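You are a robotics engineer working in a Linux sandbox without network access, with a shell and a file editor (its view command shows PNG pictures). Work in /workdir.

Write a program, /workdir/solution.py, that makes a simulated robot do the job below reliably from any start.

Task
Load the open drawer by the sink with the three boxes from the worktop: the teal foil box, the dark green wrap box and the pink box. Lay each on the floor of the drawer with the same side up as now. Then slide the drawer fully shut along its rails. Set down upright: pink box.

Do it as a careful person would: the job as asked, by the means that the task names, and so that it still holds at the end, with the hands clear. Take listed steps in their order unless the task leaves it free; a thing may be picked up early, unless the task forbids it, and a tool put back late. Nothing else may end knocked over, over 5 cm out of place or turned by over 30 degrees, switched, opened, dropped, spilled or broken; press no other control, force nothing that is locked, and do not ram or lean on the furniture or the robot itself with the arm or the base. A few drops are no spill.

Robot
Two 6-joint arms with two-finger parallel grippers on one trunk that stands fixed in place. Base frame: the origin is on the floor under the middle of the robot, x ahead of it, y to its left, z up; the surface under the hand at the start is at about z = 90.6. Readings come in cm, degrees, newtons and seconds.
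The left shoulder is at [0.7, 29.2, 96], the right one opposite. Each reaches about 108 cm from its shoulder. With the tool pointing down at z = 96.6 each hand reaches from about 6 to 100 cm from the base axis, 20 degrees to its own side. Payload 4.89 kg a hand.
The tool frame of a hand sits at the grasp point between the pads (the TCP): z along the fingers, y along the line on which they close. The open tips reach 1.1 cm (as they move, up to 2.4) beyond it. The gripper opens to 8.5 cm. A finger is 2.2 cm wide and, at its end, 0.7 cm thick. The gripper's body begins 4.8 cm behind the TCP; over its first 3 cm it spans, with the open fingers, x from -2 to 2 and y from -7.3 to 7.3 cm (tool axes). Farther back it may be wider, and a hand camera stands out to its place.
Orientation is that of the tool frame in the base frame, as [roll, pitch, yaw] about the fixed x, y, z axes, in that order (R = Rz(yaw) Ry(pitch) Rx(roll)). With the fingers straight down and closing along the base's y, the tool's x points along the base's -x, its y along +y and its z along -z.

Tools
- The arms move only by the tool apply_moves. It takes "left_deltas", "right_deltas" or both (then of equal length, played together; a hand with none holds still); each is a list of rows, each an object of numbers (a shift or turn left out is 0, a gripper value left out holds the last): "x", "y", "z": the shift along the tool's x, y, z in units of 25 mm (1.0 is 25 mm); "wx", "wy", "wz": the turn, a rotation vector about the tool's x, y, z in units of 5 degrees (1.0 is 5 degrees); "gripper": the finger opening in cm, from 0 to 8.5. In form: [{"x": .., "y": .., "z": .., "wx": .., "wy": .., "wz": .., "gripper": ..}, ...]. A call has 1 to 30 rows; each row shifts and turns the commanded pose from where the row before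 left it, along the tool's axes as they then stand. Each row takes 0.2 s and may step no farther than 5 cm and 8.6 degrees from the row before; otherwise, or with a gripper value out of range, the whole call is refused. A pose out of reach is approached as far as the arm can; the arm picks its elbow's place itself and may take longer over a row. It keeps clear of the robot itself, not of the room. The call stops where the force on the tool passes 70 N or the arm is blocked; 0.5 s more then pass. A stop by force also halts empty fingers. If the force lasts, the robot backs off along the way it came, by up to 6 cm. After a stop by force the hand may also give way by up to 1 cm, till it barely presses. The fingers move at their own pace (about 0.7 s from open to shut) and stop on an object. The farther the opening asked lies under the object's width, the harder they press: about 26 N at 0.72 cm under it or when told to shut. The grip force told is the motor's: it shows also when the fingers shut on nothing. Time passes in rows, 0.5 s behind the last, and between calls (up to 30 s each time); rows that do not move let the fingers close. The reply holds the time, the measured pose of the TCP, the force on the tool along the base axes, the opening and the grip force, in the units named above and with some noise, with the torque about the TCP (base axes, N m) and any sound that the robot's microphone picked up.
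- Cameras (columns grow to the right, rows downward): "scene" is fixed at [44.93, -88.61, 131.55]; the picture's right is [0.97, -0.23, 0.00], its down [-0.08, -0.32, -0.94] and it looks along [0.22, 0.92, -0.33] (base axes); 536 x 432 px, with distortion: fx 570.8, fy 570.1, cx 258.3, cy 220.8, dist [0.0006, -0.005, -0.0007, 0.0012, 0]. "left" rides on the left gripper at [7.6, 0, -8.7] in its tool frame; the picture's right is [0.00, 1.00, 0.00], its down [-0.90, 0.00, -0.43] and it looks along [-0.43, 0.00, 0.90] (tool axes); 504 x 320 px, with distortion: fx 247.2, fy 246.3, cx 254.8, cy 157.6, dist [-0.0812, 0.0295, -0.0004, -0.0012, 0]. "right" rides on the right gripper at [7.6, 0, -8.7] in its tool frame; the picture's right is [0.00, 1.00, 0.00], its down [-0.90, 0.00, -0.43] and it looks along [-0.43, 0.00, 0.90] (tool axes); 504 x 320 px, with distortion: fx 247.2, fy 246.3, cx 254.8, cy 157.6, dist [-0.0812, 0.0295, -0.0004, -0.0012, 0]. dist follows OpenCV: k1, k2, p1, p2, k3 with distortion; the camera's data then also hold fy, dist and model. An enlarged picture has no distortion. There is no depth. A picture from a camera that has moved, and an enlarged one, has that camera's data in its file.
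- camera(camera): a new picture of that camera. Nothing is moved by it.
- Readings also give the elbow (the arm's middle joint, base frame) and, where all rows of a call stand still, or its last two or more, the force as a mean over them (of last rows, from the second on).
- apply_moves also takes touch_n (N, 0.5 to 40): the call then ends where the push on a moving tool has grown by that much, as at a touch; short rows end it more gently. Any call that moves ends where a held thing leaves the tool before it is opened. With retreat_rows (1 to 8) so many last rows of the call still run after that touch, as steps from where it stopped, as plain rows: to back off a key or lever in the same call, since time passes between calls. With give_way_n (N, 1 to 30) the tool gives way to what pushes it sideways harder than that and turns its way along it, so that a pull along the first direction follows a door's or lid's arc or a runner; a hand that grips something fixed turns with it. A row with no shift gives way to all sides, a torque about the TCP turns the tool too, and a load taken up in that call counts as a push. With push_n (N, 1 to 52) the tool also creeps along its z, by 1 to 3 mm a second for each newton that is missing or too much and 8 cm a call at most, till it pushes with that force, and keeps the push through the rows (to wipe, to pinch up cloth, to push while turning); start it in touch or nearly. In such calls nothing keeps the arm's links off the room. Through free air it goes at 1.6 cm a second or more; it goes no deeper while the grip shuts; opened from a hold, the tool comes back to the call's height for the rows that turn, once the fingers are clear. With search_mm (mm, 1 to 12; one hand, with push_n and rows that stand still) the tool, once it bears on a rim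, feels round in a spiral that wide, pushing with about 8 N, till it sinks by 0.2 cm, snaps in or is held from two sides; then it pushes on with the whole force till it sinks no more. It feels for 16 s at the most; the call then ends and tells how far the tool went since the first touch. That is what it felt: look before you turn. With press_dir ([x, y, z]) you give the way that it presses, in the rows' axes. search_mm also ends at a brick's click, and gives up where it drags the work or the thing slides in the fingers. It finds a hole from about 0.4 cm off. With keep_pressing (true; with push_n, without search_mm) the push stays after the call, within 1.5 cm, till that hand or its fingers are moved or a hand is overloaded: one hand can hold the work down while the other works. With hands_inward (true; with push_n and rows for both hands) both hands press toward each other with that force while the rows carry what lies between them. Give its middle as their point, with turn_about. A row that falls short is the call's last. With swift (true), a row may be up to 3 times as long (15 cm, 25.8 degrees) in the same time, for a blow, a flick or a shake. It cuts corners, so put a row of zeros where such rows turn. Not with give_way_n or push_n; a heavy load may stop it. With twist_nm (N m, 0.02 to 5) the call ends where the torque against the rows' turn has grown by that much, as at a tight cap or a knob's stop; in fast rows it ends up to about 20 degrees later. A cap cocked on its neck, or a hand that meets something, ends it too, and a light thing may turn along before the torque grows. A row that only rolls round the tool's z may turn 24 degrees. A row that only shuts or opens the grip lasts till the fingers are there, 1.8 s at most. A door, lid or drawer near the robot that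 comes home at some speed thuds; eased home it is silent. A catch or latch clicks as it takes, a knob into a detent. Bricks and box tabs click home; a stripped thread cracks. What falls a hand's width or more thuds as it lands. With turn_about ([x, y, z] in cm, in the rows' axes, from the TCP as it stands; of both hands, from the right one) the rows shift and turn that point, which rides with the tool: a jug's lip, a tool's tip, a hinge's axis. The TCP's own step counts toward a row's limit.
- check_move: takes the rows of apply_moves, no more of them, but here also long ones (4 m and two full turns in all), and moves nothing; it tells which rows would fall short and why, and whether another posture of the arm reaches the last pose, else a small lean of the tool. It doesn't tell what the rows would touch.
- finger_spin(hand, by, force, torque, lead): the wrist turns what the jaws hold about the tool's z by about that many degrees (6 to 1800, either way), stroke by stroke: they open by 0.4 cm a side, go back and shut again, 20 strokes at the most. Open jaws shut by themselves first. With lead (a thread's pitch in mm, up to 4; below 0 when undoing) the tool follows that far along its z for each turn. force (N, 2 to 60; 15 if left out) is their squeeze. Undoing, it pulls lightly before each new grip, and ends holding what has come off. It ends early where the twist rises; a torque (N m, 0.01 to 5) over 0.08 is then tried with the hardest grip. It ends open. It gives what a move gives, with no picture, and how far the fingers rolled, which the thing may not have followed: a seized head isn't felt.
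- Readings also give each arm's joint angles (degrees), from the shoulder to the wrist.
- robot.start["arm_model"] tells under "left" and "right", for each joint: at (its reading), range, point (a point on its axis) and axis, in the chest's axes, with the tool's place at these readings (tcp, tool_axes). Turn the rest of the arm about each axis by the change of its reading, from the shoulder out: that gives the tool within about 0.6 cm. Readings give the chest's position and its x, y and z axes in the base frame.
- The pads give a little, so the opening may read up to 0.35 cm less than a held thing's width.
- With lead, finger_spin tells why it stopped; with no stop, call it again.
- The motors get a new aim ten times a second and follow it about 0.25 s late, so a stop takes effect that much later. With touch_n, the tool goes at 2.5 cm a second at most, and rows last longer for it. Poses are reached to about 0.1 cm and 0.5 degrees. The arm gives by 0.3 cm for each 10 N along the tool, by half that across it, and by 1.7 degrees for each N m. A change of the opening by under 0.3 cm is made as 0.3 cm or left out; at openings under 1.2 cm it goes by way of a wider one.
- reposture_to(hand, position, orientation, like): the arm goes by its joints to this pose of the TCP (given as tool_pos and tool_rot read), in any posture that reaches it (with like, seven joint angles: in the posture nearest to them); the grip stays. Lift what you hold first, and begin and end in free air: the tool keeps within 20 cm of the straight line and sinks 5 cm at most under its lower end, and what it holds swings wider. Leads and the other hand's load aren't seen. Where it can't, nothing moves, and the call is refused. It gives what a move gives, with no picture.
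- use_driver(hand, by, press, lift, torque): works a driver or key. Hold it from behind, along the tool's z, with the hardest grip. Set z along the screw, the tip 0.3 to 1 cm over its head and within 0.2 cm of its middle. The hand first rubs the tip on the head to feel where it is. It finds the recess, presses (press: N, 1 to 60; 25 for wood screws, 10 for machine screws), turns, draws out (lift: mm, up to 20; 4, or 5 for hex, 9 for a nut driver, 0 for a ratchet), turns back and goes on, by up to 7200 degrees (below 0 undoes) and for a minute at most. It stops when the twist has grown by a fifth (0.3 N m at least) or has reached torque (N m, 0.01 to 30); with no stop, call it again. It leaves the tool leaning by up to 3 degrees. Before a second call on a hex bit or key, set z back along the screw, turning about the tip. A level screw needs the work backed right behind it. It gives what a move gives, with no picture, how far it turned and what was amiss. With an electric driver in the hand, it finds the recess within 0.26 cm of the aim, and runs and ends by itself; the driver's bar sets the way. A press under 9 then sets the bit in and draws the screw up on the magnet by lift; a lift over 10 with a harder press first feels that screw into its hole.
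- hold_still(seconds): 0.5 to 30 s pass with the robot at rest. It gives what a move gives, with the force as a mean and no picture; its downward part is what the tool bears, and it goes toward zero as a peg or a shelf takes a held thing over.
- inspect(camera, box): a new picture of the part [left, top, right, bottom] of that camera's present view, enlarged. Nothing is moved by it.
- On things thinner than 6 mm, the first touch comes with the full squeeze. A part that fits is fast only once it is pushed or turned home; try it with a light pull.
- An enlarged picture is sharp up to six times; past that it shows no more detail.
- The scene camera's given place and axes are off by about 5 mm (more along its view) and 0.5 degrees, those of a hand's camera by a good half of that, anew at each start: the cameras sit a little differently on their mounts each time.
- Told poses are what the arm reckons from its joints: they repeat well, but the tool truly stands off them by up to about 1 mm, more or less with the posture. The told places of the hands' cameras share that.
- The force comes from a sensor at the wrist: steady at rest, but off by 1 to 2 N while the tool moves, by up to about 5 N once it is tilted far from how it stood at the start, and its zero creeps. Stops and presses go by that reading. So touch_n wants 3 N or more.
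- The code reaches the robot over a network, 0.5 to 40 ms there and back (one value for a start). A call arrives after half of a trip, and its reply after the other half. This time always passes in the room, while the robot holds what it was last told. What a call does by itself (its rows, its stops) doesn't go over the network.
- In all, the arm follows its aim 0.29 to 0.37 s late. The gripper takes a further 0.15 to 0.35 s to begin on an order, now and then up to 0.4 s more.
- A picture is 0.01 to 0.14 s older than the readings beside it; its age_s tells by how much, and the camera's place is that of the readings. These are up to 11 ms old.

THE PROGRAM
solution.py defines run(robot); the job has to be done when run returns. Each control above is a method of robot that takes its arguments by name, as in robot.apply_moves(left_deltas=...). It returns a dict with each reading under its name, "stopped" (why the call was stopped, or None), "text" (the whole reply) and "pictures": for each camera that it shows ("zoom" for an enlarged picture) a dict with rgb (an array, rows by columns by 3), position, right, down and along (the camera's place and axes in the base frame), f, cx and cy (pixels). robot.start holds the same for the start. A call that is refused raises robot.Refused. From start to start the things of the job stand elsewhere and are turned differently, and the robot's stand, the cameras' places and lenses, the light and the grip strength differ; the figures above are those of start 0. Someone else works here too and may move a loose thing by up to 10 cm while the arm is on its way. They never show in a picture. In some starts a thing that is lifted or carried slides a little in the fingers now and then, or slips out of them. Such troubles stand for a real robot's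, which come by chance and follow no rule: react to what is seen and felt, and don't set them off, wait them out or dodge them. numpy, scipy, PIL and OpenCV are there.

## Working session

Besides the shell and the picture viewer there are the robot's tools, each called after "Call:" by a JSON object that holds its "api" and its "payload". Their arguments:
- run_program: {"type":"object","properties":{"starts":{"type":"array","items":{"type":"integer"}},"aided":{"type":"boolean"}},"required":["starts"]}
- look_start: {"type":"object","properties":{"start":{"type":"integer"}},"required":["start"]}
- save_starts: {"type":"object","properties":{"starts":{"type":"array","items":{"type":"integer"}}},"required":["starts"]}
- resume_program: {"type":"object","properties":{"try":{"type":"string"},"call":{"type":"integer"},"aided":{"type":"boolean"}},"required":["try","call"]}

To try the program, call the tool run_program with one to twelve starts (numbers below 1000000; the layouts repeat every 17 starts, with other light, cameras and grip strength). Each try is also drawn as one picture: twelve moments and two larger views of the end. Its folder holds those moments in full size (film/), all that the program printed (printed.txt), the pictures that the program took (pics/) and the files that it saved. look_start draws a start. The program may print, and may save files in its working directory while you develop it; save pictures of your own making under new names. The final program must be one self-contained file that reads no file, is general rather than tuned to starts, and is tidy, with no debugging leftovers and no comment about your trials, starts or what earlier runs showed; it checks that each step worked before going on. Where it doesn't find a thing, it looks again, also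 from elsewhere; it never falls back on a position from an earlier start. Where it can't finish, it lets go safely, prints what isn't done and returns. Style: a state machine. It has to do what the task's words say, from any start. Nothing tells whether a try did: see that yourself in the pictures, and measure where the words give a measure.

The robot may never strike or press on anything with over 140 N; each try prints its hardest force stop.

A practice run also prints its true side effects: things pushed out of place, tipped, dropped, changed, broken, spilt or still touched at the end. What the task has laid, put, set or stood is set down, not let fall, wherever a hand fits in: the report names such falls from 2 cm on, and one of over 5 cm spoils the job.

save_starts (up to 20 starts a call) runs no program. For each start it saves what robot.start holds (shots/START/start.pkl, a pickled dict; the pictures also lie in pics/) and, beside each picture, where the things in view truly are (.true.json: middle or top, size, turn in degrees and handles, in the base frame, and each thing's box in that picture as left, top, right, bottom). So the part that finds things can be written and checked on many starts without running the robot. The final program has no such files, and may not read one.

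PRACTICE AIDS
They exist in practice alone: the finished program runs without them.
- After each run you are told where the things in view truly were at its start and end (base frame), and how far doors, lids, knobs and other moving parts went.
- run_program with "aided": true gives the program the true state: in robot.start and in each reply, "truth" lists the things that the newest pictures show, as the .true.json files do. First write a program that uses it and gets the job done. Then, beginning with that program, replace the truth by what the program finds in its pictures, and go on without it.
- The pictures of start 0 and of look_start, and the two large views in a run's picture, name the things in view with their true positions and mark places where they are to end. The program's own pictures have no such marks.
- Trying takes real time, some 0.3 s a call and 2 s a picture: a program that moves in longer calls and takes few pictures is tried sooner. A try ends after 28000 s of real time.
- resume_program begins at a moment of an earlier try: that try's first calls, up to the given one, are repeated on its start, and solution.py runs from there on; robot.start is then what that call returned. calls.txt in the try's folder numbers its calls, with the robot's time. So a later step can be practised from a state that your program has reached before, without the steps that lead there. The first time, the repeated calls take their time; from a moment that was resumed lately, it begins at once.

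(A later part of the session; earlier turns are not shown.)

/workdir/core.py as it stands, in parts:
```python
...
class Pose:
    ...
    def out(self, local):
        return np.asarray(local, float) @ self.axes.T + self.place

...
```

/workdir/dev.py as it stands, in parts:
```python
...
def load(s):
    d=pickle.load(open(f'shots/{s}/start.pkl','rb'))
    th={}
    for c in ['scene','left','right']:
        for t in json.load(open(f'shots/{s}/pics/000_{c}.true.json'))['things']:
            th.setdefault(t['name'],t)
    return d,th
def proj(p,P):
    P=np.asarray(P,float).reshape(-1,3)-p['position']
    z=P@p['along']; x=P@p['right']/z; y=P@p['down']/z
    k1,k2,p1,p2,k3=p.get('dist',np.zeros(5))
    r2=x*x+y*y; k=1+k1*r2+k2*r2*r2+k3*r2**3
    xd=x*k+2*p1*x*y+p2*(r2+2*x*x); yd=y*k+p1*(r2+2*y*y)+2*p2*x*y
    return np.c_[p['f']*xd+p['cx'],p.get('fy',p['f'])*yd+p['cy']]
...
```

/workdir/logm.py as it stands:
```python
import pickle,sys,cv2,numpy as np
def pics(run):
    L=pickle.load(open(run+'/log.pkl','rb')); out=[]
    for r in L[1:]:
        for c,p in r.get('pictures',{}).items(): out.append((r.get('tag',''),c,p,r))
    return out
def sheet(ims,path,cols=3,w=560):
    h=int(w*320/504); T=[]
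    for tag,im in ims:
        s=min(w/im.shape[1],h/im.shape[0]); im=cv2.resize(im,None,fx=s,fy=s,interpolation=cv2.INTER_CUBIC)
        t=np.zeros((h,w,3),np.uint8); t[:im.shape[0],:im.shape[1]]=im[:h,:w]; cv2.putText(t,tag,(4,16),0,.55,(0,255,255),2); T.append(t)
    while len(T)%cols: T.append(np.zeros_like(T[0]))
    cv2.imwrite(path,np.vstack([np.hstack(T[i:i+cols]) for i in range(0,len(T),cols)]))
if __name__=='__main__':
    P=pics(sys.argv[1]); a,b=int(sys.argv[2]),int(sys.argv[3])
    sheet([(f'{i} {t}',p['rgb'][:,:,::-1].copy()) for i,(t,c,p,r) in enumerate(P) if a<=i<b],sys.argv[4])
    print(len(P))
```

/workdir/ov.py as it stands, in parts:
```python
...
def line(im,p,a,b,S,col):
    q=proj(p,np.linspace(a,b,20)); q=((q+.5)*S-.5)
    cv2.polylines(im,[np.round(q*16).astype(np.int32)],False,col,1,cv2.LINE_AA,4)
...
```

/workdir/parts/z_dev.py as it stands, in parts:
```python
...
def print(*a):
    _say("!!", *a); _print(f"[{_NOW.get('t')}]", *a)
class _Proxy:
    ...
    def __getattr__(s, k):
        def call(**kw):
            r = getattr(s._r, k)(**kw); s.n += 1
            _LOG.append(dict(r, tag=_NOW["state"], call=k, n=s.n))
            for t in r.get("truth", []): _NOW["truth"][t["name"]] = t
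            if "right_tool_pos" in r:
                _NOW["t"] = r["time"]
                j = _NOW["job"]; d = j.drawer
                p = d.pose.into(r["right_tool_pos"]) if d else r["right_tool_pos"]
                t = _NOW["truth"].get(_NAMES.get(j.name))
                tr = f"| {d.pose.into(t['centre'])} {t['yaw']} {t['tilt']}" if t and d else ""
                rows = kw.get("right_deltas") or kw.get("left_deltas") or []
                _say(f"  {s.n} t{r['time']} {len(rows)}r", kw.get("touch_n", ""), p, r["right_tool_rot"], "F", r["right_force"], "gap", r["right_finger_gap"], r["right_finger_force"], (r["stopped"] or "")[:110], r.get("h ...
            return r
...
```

```bash
cd /workdir && cat > tr.sh <<'EOF'
#!/bin/bash
# tr.sh run from to
sed -e 's/np.float64//g; s/stopped in row \([0-9]*\) (right hand): the force on the tool changed[^|]*/TOUCH /; s/  */ /g' runs/$1/trace.txt | sed -n "${2:-1},${3:-\$}p" | cut -c1-190
EOF
chmod +x tr.sh; ./tr.sh 011_start10 | grep -n "" | sed -n '88,215p'; for s in 2 9; do ./tr.sh 011_start$s | grep -B14 -A0 "does not lie"; done
```

```text
88: 73 t97.5 5r [-24.08 -13.66 27.02] [179.7, 0.3, -135.0] F [0.0, -0.2, 0.6] gap 7.51 0.0 | [-23.96 -13.9 20.34] 135.0 0
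89: sight_near wrap box [-24.05 -13.91 20.77] [-0.09 0.13 89.8 ] r0.86 s0.98 err [-0.01 0.08 0.43 -0.28] ttilt 0
90: 76 t99.2 4r [-24.08 -13.93 26.98] [179.7, 0.3, -135.0] F [0.0, 0.0, 0.1] gap 7.51 0.0 | [-23.96 -13.9 20.34] 135.0 0
91: 77 t102.5 13r 3.5 [-24.06 -13.95 21.53] [-180.0, 0.2, -135.3] F [0.0, -0.2, 0.5] gap 7.51 0.0 | [-23.96 -13.9 20.34] 135.0 0
92: 78 t104.4 3r [-24.06 -13.95 21.54] [-180.0, 0.2, -135.8] F [-0.4, -0.2, 1.1] gap 4.96 10.8 | [-24.03 -13.83 20.34] 135.0 0
93: sight_near wrap box [-24.09 -13.93 20.76] [-0.02 -0.48 89.6 ] r0.84 s0.87 err [-0.1 0.05 0.42 -0.48] ttilt 0
94:CARRY wrap box
95: plan_carry ['[-24.09 -13.93 22.7 ]', '[-24.09 -9. 22.7 ]', '[-22.72 -8.91 22.7 ]', '[-9.06 -8.06 22.7 ]', '[ 3.24 -7.3 22.7 ]']
96: 81 t109.9 23r [ 3.21 -7.31 23.41] [-179.5, 0.6, 135.1] F [0.2, -0.3, -2.2] gap 4.96 10.8 | [ 3.25 -7.28 22.24] 46.0 1
97:LOWER wrap box
98: sight_near wrap box [ 3.45 -7.35 22.74] [0.43 0.68 0.56] r0.85 s0.87 err [ 0.2 -0.07 0.5 -0.52] ttilt 1
99: 84 t111.6 4r [ 3. -7.19 23.38] [179.9, 0.2, 134.1] F [0.3, 0.1, -2.1] gap 4.96 10.0 | [ 3.11 -7.14 22.24] 45.0 0
100: 85 t114.3 10r [ 2.98 -7.3 11.05] [179.9, -0.2, 134.6] F [-0.1, -0.3, -2.0] gap 4.96 9.9 | [ 3.11 -7.28 9.84] 45.0 0
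101: sight_near wrap box [ 3.14 -7.36 10.42] [-0.14 -0.37 0.21] r0.90 s0.88 err [ 0.03 -0.07 0.58 0.13] ttilt 0
102: 88 t116.0 4r [ 3.09 -7.22 11.01] [-180.0, 0.3, 134.6] F [0.6, 0.2, -2.3] gap 4.96 10.1 | [ 3.18 -7.21 9.84] 45.0 0
103: 89 t118.0 7r [ 3.09 -7.28 4.36] [-180.0, 0.2, 134.1] F [0.2, -0.1, -2.1] gap 4.96 10.3 | [ 3.18 -7.21 3.14] 45.0 0
104: 90 t120.1 19r 4.0 [ 3.1 -7.28 3.34] [180.0, 0.2, 134.2] F [0.0, 0.2, -2.0] gap 4.96 10.4 TOUCH | [ 3.18 -7.21 2.24] 45.0 0
105: 91 t121.8 3r [ 3.1 -7.28 3.34] [180.0, 0.2, 134.2] F [-0.2, 0.1, 0.4] gap 6.1 0.0 | [ 3.18 -7.21 2.14] 45.0 0
106: 92 t123.7 6r [ 3.12 -7.23 8.8 ] [180.0, 0.2, 134.2] F [0.0, 0.0, -0.1] gap 6.1 0.1 | [ 3.18 -7.21 2.14] 45.0 0
107:CHECK wrap box
108: 93 t126.7 12r [ 1.98 -0.12 41.09] [180.0, -12.1, 134.9] F [0.3, -0.9, -0.9] gap 6.1 0.1 | [ 3.18 -7.21 2.14] 45.0 0
109: 94 t128.6 3r [ 1.98 -0.12 41.09] [180.0, -12.2, 134.9] F [0.3, -1.2, -1.1] gap 8.51 0.0 | [ 3.18 -7.21 2.14] 45.0 0
110: fit_drawer (array([54.92, -2.51, 72.84]), 134.68, (-13.98), (0.77))
111: sight_near wrap box [ 2.81 -8.06 3.55] [-0.03 -0.66 -0.36] r0.89 s0.90 err [-0.01 -0.1 0.69 -0.68] ttilt 0
112:!! The wrap box does not lie flat on the drawer's floor.
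113: sight_near foil box [2.8 6.7 3.45] [ 0.5 -0.22 0.42] r0.83 s0.78 err [-0.01 0.03 0.59 0.1 ] ttilt 0
114:CHOOSE wrap box
115:FIND wrap box
116: 97 t131.6 9r [-18.02 -2.1 46.78] [-179.8, 10.0, 134.9] F [-0.5, 1.6, 1.1] gap 8.51 0.1 | [ 2.82 -7.97 2.86] 45.0 0
117: find_bowl (array([-37.73, 7.25, 20.3 ]), 0.61, array([ 0.09, -0.34, -0.36]))
118: sight_anywhere wrap box [ 2.68 -7.7 2.51] [ 0. -0.01 -177.95] r0.62 s0.53 err [-0.14 0.27 -0.35 1.73] ttilt 0
119: sight_anywhere pink box [-32.26 23.25 22.22] [ 0. -0. -151.37] r0.87 s0.51 err [-0.37 -0.31 -0.34 -0.69] ttilt 0
120:GRASP wrap box
121: plan_grasp ((0.0), 0, (6.4))
122: 100 t135.8 14r [ 2.6 -7.67 15.11] [-180.0, 0.4, 136.8] F [0.2, -0.2, 0.6] gap 6.4 0.1 | [ 2.82 -7.97 2.86] 45.0 0
123: sight_near wrap box [ 1.91 -7.87 2.51] [-0. 0.01 -0.28] r0.80 s0.44 err [-0.91 0.11 -0.35 -0.6 ] ttilt 0
124: plan_grasp ((-11.0), 0, (6.4))
125: 103 t140.2 16r [-9.43 -8. 10.2 ] [179.4, 1.9, 134.1] F [-0.1, -6.4, 30.6] gap 6.4 0.1 | [ 2.82 -7.97 2.86] 45.0 0
126:!! GRASP: the right hand fell short of its goal
127:RECOVER wrap box
128: 104 t141.4 3r [-9.43 -8. 10.2 ] [179.4, 1.9, 134.1] F [-0.3, -6.5, 30.8] gap 6.4 0.0 | [ 2.82 -7.97 2.86] 45.0 0
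129: 105 t143.1 5r [-9.24 -7.9 14.2 ] [179.9, -0.3, 134.3] F [0.4, -0.5, -0.2] gap 6.4 0.1 | [ 2.82 -7.97 2.86] 45.0 0
130:!! RECOVER: the right hand fell short of its goal
131:RECOVER wrap box
132: 106 t144.4 3r [-9.24 -7.89 14.19] [179.9, -0.3, 134.3] F [0.1, -0.2, 0.0] gap 6.4 0.1 | [ 2.82 -7.97 2.86] 45.0 0
133: 107 t146.1 5r [-9.25 -7.9 19.66] [179.9, -0.3, 134.3] F [-0.3, -0.1, -0.2] gap 6.4 0.1 | [ 2.82 -7.97 2.86] 45.0 0
134:CHOOSE wrap box
135:FIND wrap box
136: 108 t149.0 11r [-17.99 -2.06 46.75] [-179.9, 10.0, 134.6] F [-0.4, 0.9, 0.6] gap 8.51 0.1 | [ 2.82 -7.97 2.86] 45.0 0
137: find_bowl (array([-37.73, 7.25, 20.3 ]), 0.63, array([ 0.09, -0.34, -0.36]))
138: sight_anywhere wrap box [ 2.68 -7.7 2.5 ] [ 0. -0.01 -177.82] r0.63 s0.53 err [-0.14 0.27 -0.35 1.86] ttilt 0
139: sight_anywhere pink box [-32.55 23.49 22.23] [-0.01 0. 25.66] r0.88 s0.57 err [-0.23 -0.66 -0.33 -3.66] ttilt 0
140:GRASP wrap box
141: plan_grasp ((0.0), 0, (6.4))
142: 111 t153.1 14r [ 2.68 -7.63 15.18] [-180.0, 0.1, 137.0] F [-0.1, -0.1, 0.5] gap 6.4 0.1 | [ 2.82 -7.97 2.86] 45.0 0
143: sight_near wrap box [ 1.92 -7.89 2.51] [ 0. 0.01 -0.32] r0.81 s0.45 err [-0.9 0.09 -0.35 -0.64] ttilt 0
144: plan_grasp None
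145:!! There is no room or reach to take the wrap box.
146:CHOOSE wrap box
147:FIND wrap box
148: 114 t157.0 14r [-17.96 -1.97 46.76] [180.0, 10.0, 134.8] F [-0.5, 1.2, 1.0] gap 8.51 0.0 | [ 2.82 -7.97 2.86] 45.0 0
149: find_bowl (array([-37.48, 7.25, 20.3 ]), 0.62, array([-0.08, -0.16, -0.36]))
150: sight_anywhere wrap box [ 2.67 -7.7 2.5 ] [ 0. -0.01 -177.91] r0.63 s0.53 err [-0.15 0.27 -0.35 1.77] ttilt 0
151: sight_anywhere pink box [-32.28 23.29 22.22] [ 0. 0. -151.13] r0.87 s0.50 err [-0.36 -0.35 -0.34 -0.45] ttilt 0
152:GRASP wrap box
153: plan_grasp ((0.0), 0, (6.4))
154: 117 t161.2 14r [ 2.62 -7.8 15.2 ] [-180.0, -0.2, 136.5] F [0.2, 0.2, 0.3] gap 6.4 0.0 | [ 2.82 -7.97 2.86] 45.0 0
155: sight_near wrap box [ 1.91 -7.88 2.51] [ 0. 0.01 -0.32] r0.81 s0.44 err [-0.91 0.1 -0.35 -0.64] ttilt 0
156: plan_grasp ((-13.0), 10, (6.4))
157: 120 t165.8 17r [-11.29 -7.92 9.65] [179.7, 10.9, 134.4] F [-0.8, -3.2, 20.9] gap 6.4 0.0 | [ 2.82 -7.97 2.86] 45.0 0
158: sight_near wrap box [ 2.09 -7.58 2.52] [0. 0.02 1.21] r0.73 s0.61 err [-0.73 0.39 -0.34 0.89] ttilt 0
159: 123 t167.4 4r [-11.16 -7.9 9.7 ] [179.6, 10.4, 135.4] F [1.5, -8.9, 38.3] gap 6.4 0.1 | [ 2.82 -7.97 2.86] 45.0 0
160:!! GRASP: the right hand fell short of its goal
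161:RECOVER wrap box
162: 124 t168.7 3r [-11.16 -7.9 9.7 ] [179.6, 10.4, 135.4] F [1.2, -9.0, 38.2] gap 6.4 0.1 | [ 2.82 -7.97 2.86] 45.0 0
163: 125 t170.4 5r [-10.86 -7.78 13.27] [-179.8, 9.2, 135.8] F [-0.1, 0.9, 0.7] gap 6.4 0.1 | [ 2.82 -7.97 2.86] 45.0 0
164:!! RECOVER: the right hand fell short of its goal
165:RECOVER wrap box
166: 126 t171.7 3r [-10.85 -7.77 13.26] [-179.7, 9.2, 135.8] F [-0.3, 1.0, 0.8] gap 6.4 0.0 | [ 2.82 -7.97 2.86] 45.0 0
167: 127 t173.4 5r [-10.89 -7.83 18.8 ] [-179.7, 9.2, 135.8] F [-0.6, 1.0, 0.6] gap 6.4 0.1 | [ 2.82 -7.97 2.86] 45.0 0
168:CHOOSE wrap box
169:FIND wrap box
170: 128 t176.3 11r [-17.85 -1.98 46.76] [-179.9, 10.2, 135.0] F [-0.2, 1.2, 0.9] gap 8.51 0.0 | [ 2.82 -7.97 2.86] 45.0 0
171: find_bowl (array([-37.73, 7.25, 20.3 ]), 0.62, array([ 0.09, -0.34, -0.36]))
172: sight_anywhere wrap box [ 2.66 -7.69 2.5 ] [-0. 0.01 2.28] r0.65 s0.53 err [-0.16 0.28 -0.35 1.96] ttilt 0
173: sight_anywhere pink box [-32.56 23.47 22.23] [ 0.01 -0. -154.33] r0.88 s0.59 err [-0.21 -0.64 -0.33 -3.65] ttilt 0
174:GRASP wrap box
175: plan_grasp ((0.0), 0, (6.4))
176: 131 t180.4 14r [ 2.65 -7.79 15.23] [179.8, -0.1, 136.7] F [0.2, 0.3, 0.4] gap 6.4 0.1 | [ 2.82 -7.97 2.86] 45.0 0
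177: sight_near wrap box [ 1.92 -7.85 2.51] [-0. 0.01 -0.35] r0.80 s0.44 err [-0.9 0.12 -0.35 -0.67] ttilt 0
178: plan_grasp ((-8.0), 0, (6.4))
179: 134 t184.4 15r [-6.12 -7.83 8.7 ] [-179.9, 0.2, 134.4] F [0.0, -0.3, 0.6] gap 6.4 0.1 | [ 2.82 -7.97 2.86] 45.0 0
180: sight_near wrap box [ 1.84 -7.6 2.52] [-0. 0.01 1.23] r0.78 s0.44 err [-0.98 0.37 -0.34 0.91] ttilt 0
181: 137 t186.1 4r [-6.15 -7.76 8.72] [179.9, -0.4, 135.8] F [-0.2, -0.1, 0.6] gap 6.4 0.0 | [ 2.82 -7.97 2.86] 45.0 0
182: 138 t189.4 13r 3.5 [-6.18 -7.81 3.3 ] [-180.0, 0.1, 135.8] F [0.1, -0.3, 0.5] gap 6.4 0.0 | [ 2.82 -7.97 2.86] 45.0 0
183: 139 t191.1 3r [-6.15 -7.72 3.33] [-180.0, 0.1, 136.2] F [-0.8, -0.8, 2.3] gap 5.0 12.6 | [ 2.89 -7.76 2.96] 44.0 0
184: sight_near wrap box [ 8.55 -7.4 2.72] [0.08 3.36 1.94] r0.86 s0.47 err [ 5.66 0.42 -0.24 2.62] ttilt 0
185:SLIDE wrap box
186: plan_slide None
187:CARRY wrap box
188: plan_carry ['[ 8.55 -7.4 22.7 ]', '[ 8.55 -7.4 22.7 ]', '[ 8.27 -7.39 22.7 ]', '[ 5.5 -7.34 22.7 ]', '[ 3.01 -7.3 22.7 ]']
189: 142 t194.6 13r [-11.67 -7.14 22.39] [179.9, -2.8, 134.2] F [-0.2, -0.6, -2.7] gap 4.92 13.7 | [-2.63 -7.22 19.36] 44.0 16
190:LOWER wrap box
191: sight_near wrap box [-2.47 -7.31 19.9 ] [-0.28 16. -0.7 ] r0.87 s0.70 err [ 0.16 -0.08 0.54 -0.02] ttilt 16
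192: 145 t196.7 6r [-6.56 -7.3 22.66] [-179.6, -19.1, 134.5] F [0.5, -2.2, -3.9] gap 4.96 13.0 | [ 2.96 -7.26 22.26] 45.0 0
193: 146 t199.4 10r [-7.01 -7.38 11.94] [179.5, -14.6, 134.5] F [0.2, -8.2, 31.4] gap 4.92 13.4 | [ 2.39 -7.41 10.66] 44.0 5
194:!! LOWER: the right hand fell short of its goal
195:RECOVER wrap box
196: 147 t200.4 30r 4.0 [-7.04 -7.51 11.89] [179.2, -14.1, 134.3] F [-0.8, -3.1, -0.7] gap 4.96 13.7 TOUCH | [ 2.39 -7.55 10.56] 44.0 5
197: 148 t202.3 3r [-7.04 -7.53 11.9 ] [179.7, -14.3, 134.2] F [0.0, -1.5, -0.9] gap 6.1 0.1 | [ 1.97 -7.55 2.86] 44.0 0
198: 149 t204.2 6r [-7.03 -7.43 17.36] [179.7, -14.3, 134.2] F [0.2, -1.7, -1.2] gap 6.1 0.0 | [ 1.97 -7.55 2.86] 44.0 0
199: 150 t205.4 3r [-7.03 -7.43 17.35] [179.7, -14.3, 134.2] F [0.1, -1.9, -1.4] gap 6.1 0.1 | [ 1.97 -7.55 2.86] 44.0 0
200: 151 t207.1 5r [-7.12 -7.45 22.85] [179.7, -14.3, 134.2] F [0.1, -1.7, -1.2] gap 6.1 0.0 | [ 1.97 -7.55 2.86] 44.0 0
201:CHOOSE wrap box
202:FIND wrap box
203: 152 t210.0 11r [-18.07 -1.95 46.73] [179.8, 9.7, 134.7] F [-0.4, 1.1, 1.1] gap 8.51 0.1 | [ 1.97 -7.55 2.86] 44.0 0
204: find_bowl (array([-37.73, 7.25, 20.3 ]), 0.61, array([ 0.09, -0.34, -0.36]))
205: sight_anywhere wrap box [ 1.78 -7.31 2.51] [ 0. -0.01 -178.22] r0.69 s0.55 err [-0.19 0.23 -0.35 2.46] ttilt 0
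206: sight_anywhere pink box [-32.27 23.23 22.22] [-0. -0. 28.64] r0.89 s0.51 err [-0.34 -0.29 -0.34 -0.68] ttilt 0
207:GRASP wrap box
208: plan_grasp ((0.0), 0, (7.5))
209: 155 t214.1 14r [ 1.8 -7.27 15.18] [180.0, 0.2, 136.5] F [0.4, 0.1, 0.2] gap 7.51 0.1 | [ 1.97 -7.55 2.86] 44.0 0
210: sight_near wrap box [ 1.02 -7.44 2.51] [ 0. 0.01 -0.63] r0.79 s0.44 err [-0.95 0.1 -0.35 0.05] ttilt 0
211: plan_grasp ((0.0), 0, (7.5))
212: 158 t216.0 5r [ 1.01 -7.43 8.71] [-179.9, 0.1, 134.4] F [0.0, 0.0, 0.5] gap 7.51 0.1 | [-4.05 -6.24 2.86] 44.0 0
213: sight_near wrap box [-5.03 -5.93 2.51] [ 0. 0.01 -0.69] r0.76 s0.41 err [-0.99 0.29 -0.34 -0.01] ttilt 0
214: plan_grasp ((0.0), 0, (7.5))
215: 161 t220.2 16r [-5.05 -5.93 8.67] [179.7, -0.3, 133.9] F [0.1, -0.1, 0.1] gap 7.51 0.1 | [-4.05 -6.24 2.86] 44.0 0
 100 t137.8 10r [ 3.18 0.03 13.33] [-179.8, 0.3, 134.5] F [0.1, -0.5, -2.2] gap 5.88 10.4 | [ 3.14 0.05 11.62] 135.0 0
 sight_near pink box [ 3.21 0.02 11.84] [-0.22 0.27 -0.13] r0.88 s0.81 err [ 0.07 -0.03 0.22 -0.27] ttilt 0
 103 t139.5 4r [ 3.28 -0. 13.44] [-179.3, 0.2, 134.5] F [0.4, -0.6, -2.2] gap 5.88 10.5 | [ 3.29 0.05 11.72] 135.0 1
 104 t141.6 7r [ 3.25 -0.02 6.68] [-179.7, 0.2, 134.5] F [-0.2, -0.2, -2.4] gap 5.88 10.4 | [ 3.22 -0.02 5.02] 135.0 0
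 105 t143.0 19r 4.0 [3.23 0.01 6.38] [-179.7, 0.2, 134.5] F [0.0, -0.6, -1.9] gap 5.88 10.4 TOUCH | [3.29 0.05 4.72] 135.0 0
 106 t144.7 3r [ 3.24 -0. 6.4 ] [-179.7, 0.2, 134.5] F [0.1, -0.7, 0.4] gap 7.08 0.1 | [3.29 0.05 4.62] 135.0 0
 107 t146.6 6r [ 3.25 -0. 11.84] [-179.7, 0.2, 134.5] F [-0.2, -0.5, 0.1] gap 7.08 0.0 | [3.29 0.05 4.62] 135.0 0
CHECK pink box
 108 t149.5 11r [ 1.89 -0. 41.01] [-179.9, -12.2, 135.1] F [-0.2, -1.0, -0.5] gap 7.08 0.0 | [3.29 0.05 4.62] 135.0 0
 109 t151.4 3r [ 1.9 -0.01 41.02] [-179.9, -12.2, 135.1] F [-0.2, -0.9, -0.4] gap 8.51 0.1 | [3.29 0.05 4.62] 135.0 0
 fit_drawer (array([56.14, -2.43, 73.21]), 134.93, (-12.86), (0.83))
 sight_near foil box [3.75 7.69 2.64] [ 0.22 0.13 -0.08] r0.83 s0.74 err [ 0.04 0.03 0.16 -0.15] ttilt 0
 sight_near wrap box [ 3.91 -7.16 2.88] [-0.55 -0.12 0.24] r0.95 s0.89 err [ 0.03 -0.24 0.4 0.17] ttilt 0
 sight_near pink box [3.29 0.31 6.3 ] [-0.18 -1.4 -0.32] r0.90 s0.56 err [-0.01 -0.13 2.31 -0.38] ttilt 0
!! The pink box does not lie flat on the drawer's floor.
 99 t132.4 4r [ 3.32 0.06 26.6 ] [-180.0, 0.7, 134.7] F [0.0, -0.7, -2.2] gap 5.88 12.5 | [ 3.28 0.04 24.37] 135.0 1
 100 t135.0 10r [ 3.41 0.04 14.3 ] [179.7, 0.4, 135.2] F [-0.2, -0.4, -2.4] gap 5.88 12.4 | [ 3.35 -0.03 12.07] 135.0 1
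 sight_near pink box [ 3.3 -0.02 11.97] [-0.23 0.53 0.02] r0.93 s0.92 err [-0.05 0.01 -0.11 0.13] ttilt 1
 103 t136.6 4r [ 3.39 0.05 14.22] [-179.9, 0.0, 135.2] F [0.3, -0.6, -2.2] gap 5.88 12.4 | [ 3.35 -0.03 11.97] 135.0 0
 104 t138.6 7r [3.41 0.03 7.49] [179.8, -0.4, 135.2] F [0.1, -0.6, -2.5] gap 5.88 12.0 | [ 3.35 -0.03 5.27] 135.0 0
 105 t140.9 19r 4.0 [3.39 0.05 6.36] [179.8, -0.3, 135.2] F [0.1, -0.6, -1.5] gap 5.88 12.1 TOUCH | [ 3.35 -0.03 4.17] 135.0 0
 106 t142.5 3r [3.39 0.05 6.36] [179.8, -0.3, 135.2] F [0.3, -0.4, 0.3] gap 7.16 0.2 | [ 3.35 -0.03 4.07] 135.0 0
 107 t144.3 6r [ 3.4 0.04 11.84] [179.8, -0.3, 135.2] F [0.5, -0.3, 0.0] gap 7.16 0.0 | [ 3.35 -0.03 4.07] 135.0 0
CHECK pink box
 108 t147.1 11r [ 1.95 -0.16 41. ] [-179.6, -12.0, 135.1] F [0.2, -0.6, 0.0] gap 7.16 0.0 | [ 3.35 -0.03 4.07] 135.0 0
 109 t148.7 3r [ 1.96 -0.15 41. ] [-179.6, -12.0, 135.1] F [0.7, -0.5, 0.4] gap 8.53 0.1 | [ 3.35 -0.03 4.07] 135.0 0
 fit_drawer (array([59.01, 0.98, 72.92]), 135.11, (-13.48), (0.81))
 sight_near foil box [3.4 7.42 2.63] [-0.09 0.31 0.01] r0.84 s0.69 err [-0.03 -0.1 0.06 0.12] ttilt 0
 sight_near pink box [3.67 0.02 4.98] [-0.07 -5.85 0.44] r0.91 s0.65 err [0.32 0.05 0.91 0.55] ttilt 0
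!! The pink box does not lie flat on the drawer's floor.
```

View /workdir/runs/011_start10/film.png

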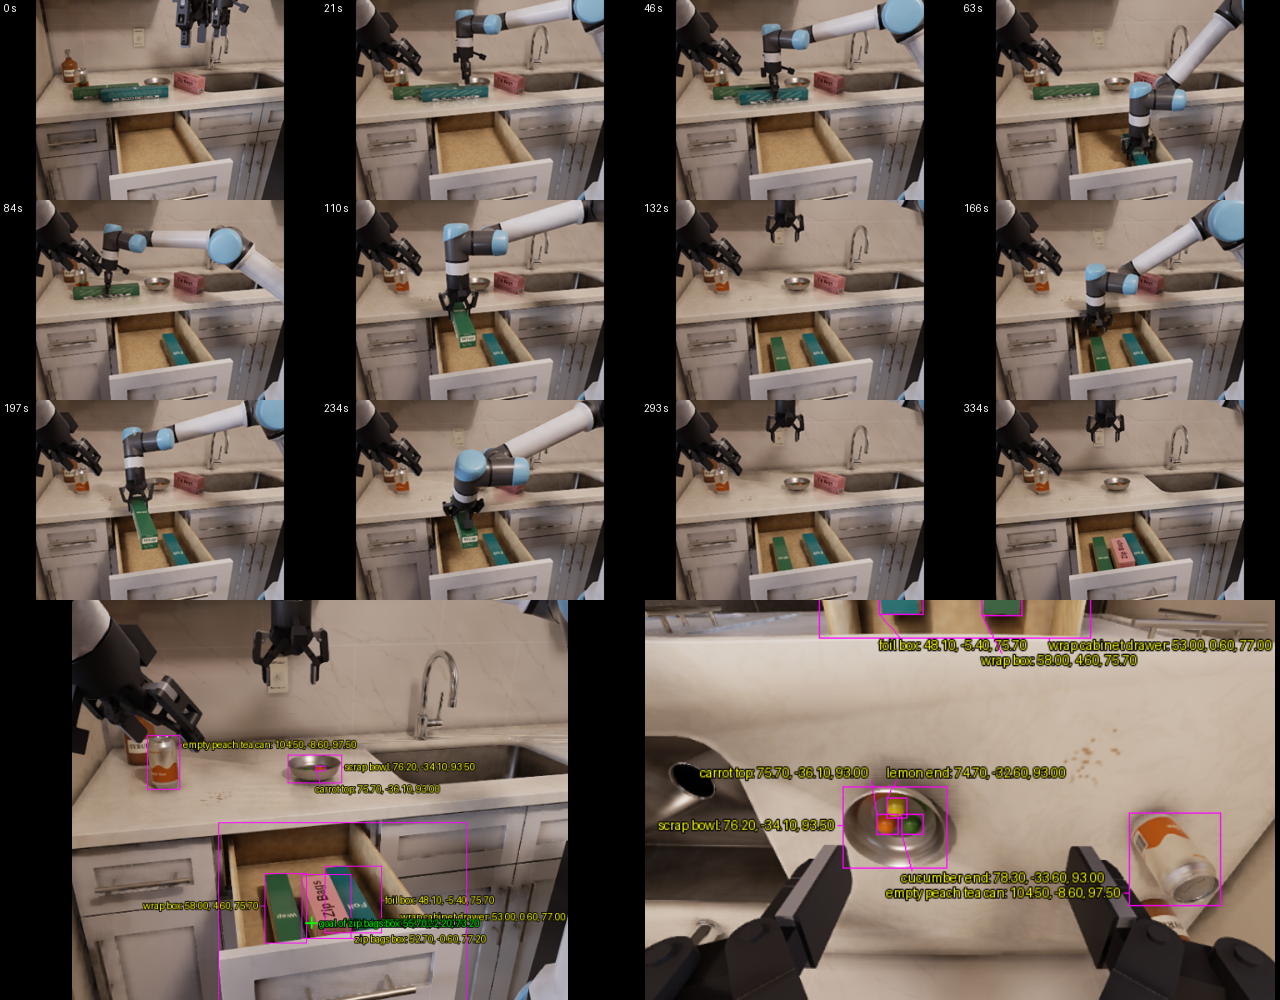

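```bash
cd /workdir && cat > scan.py <<'EOF'
import pickle,sys,glob,numpy as np
from scipy.spatial.transform import Rotation as R
np.set_printoptions(suppress=True,precision=1,linewidth=200)
N={"foil box": "foil box", "wrap box": "wrap box", "pink box": "zip bags box"}
for run in sorted(sum([glob.glob(f'runs/{a}*') for a in sys.argv[1:]],[])):
    try: L=pickle.load(open(run+'/log.pkl','rb'))
    except Exception: continue
    last={}; rel=None; out=[]; pf=0
    for r in L[1:]:
        if 'right_tool_pos' not in r or 'truth' not in r: continue
        name=N.get(r['tag'].split(' ',1)[1]); held=r['right_finger_force']>3 and r['right_finger_gap']>3
        T={}
        for t in r['truth']:
            if t['name'] in N.values() and t['centre'][2]>60: T[t['name']]=t
        if name in T and held:
            q=(np.array(T[name]['centre'])-r['right_tool_pos'])@R.from_euler('xyz',r['right_tool_rot'],degrees=True).as_matrix()
            if rel is not None and np.linalg.norm(q-rel)>.45: out.append(f"slid {name[:4]} call {r['n']} {r['tag'].split()[0]} {q-rel} tilt {T[name]['tilt']}")
            rel=q
        else: rel=None
        for n,t in T.items():
            if n in last and not(n==name and (held)) and np.linalg.norm(np.array(t['centre'])-last[n])>1.5 and not r['tag'].startswith('push'):
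                out.append(f"moved {n[:4]} call {r['n']} {r['tag']} {np.array(t['centre'])-last[n]} tilt {t['tilt']}")
            last[n]=np.array(t['centre'])
        if r['stopped'] and 'as much as' not in r['stopped']: out.append(f"call {r['n']} {r['stopped'][:90]}")
        if r.get('heard') and r['heard']!='click': out.append(f"call {r['n']} heard {r['heard']}")
    print(run[5:],'; '.join(out))
EOF
python3 scan.py 006 011; python3 - <<'EOF'
import sys; sys.path.insert(0,'/workdir')
from dev import *
from logm import pics
from scipy.spatial.transform import Rotation as R
import pickle
L=pickle.load(open('runs/003_start4/log.pkl','rb')); ims=[]
last=None
for r in L:
    if 'right_tool_pos' in r: last=r
    if r.get('tag') in('S over','L over'):
        p=list(r['pictures'].values())[0]; k=7 if r['tag']=='S over' else 8
        Rm=R.from_euler('xyz',last['right_tool_rot'],degrees=True).as_matrix(); c=np.array(last['right_tool_pos'])
        # rectify on tool xz plane
        xs=np.arange(-16,16,.04); zs=np.arange(-30,4,.04); X,Zz=np.meshgrid(xs,zs)
        px=proj(p,c+X.reshape(-1,1)*Rm[:,0]+Zz.reshape(-1,1)*Rm[:,2]).reshape(*X.shape,2).astype(np.float32)
        im=cv2.remap(p['rgb'][:,:,::-1],px,None,cv2.INTER_CUBIC); im=(255*(im/255)**.6).astype(np.uint8)
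        for x in range(-16,16,2): cv2.line(im,(int((x+16)*25),0),(int((x+16)*25),15),(0,255,255)); cv2.putText(im,str(x),(int((x+16)*25),28),0,.45,(0,0,255))
        for z in range(-30,4,2): cv2.putText(im,str(z),(0,int((z+30)*25)),0,.45,(0,0,255))
        cv2.line(im,(400,0),(400,850),(0,255,255)); ims.append(im)
cv2.imwrite('v/a.png',np.hstack(ims))
EOF
```

```text
006_start0 call 66 heard crack; call 111 heard crack
006_start5 
011_start0 moved foil call 13 grasp foil box [-2.9  4.6  0. ] tilt 0; slid zip  call 99 carry [-0.6 -0.1  1.9] tilt 4
011_start1 
011_start10 slid wrap call 142 carry [-0.1 -0.3  3.1] tilt 16; moved wrap call 148 recover wrap box [ 0.3 -0.3 -7.7] tilt 0; moved wrap call 158 grasp wrap box [ 3.3 -5.2  0. ] tilt 0; slid wrap call 169 carry [-0.2 -0.   1. ] tilt 38
011_start11 
011_start12 moved wrap call 58 grasp wrap box [1.6 9.7 0. ] tilt 0
011_start2 
011_start3 slid wrap call 81 carry [0.  0.  0.6] tilt 1; slid zip  call 111 carry [-0.1 -0.2  1.8] tilt 4
011_start4 slid zip  call 100 lower [-0.   0.1  0.7] tilt 0
011_start6 slid zip  call 96 carry [-0.1 -0.1  1.1] tilt 0
011_start7 slid wrap call 66 carry [0.1 0.  0.5] tilt 0
011_start8 slid wrap call 88 lower [-0.1 -0.   0.5] tilt 1
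011_start9 
```

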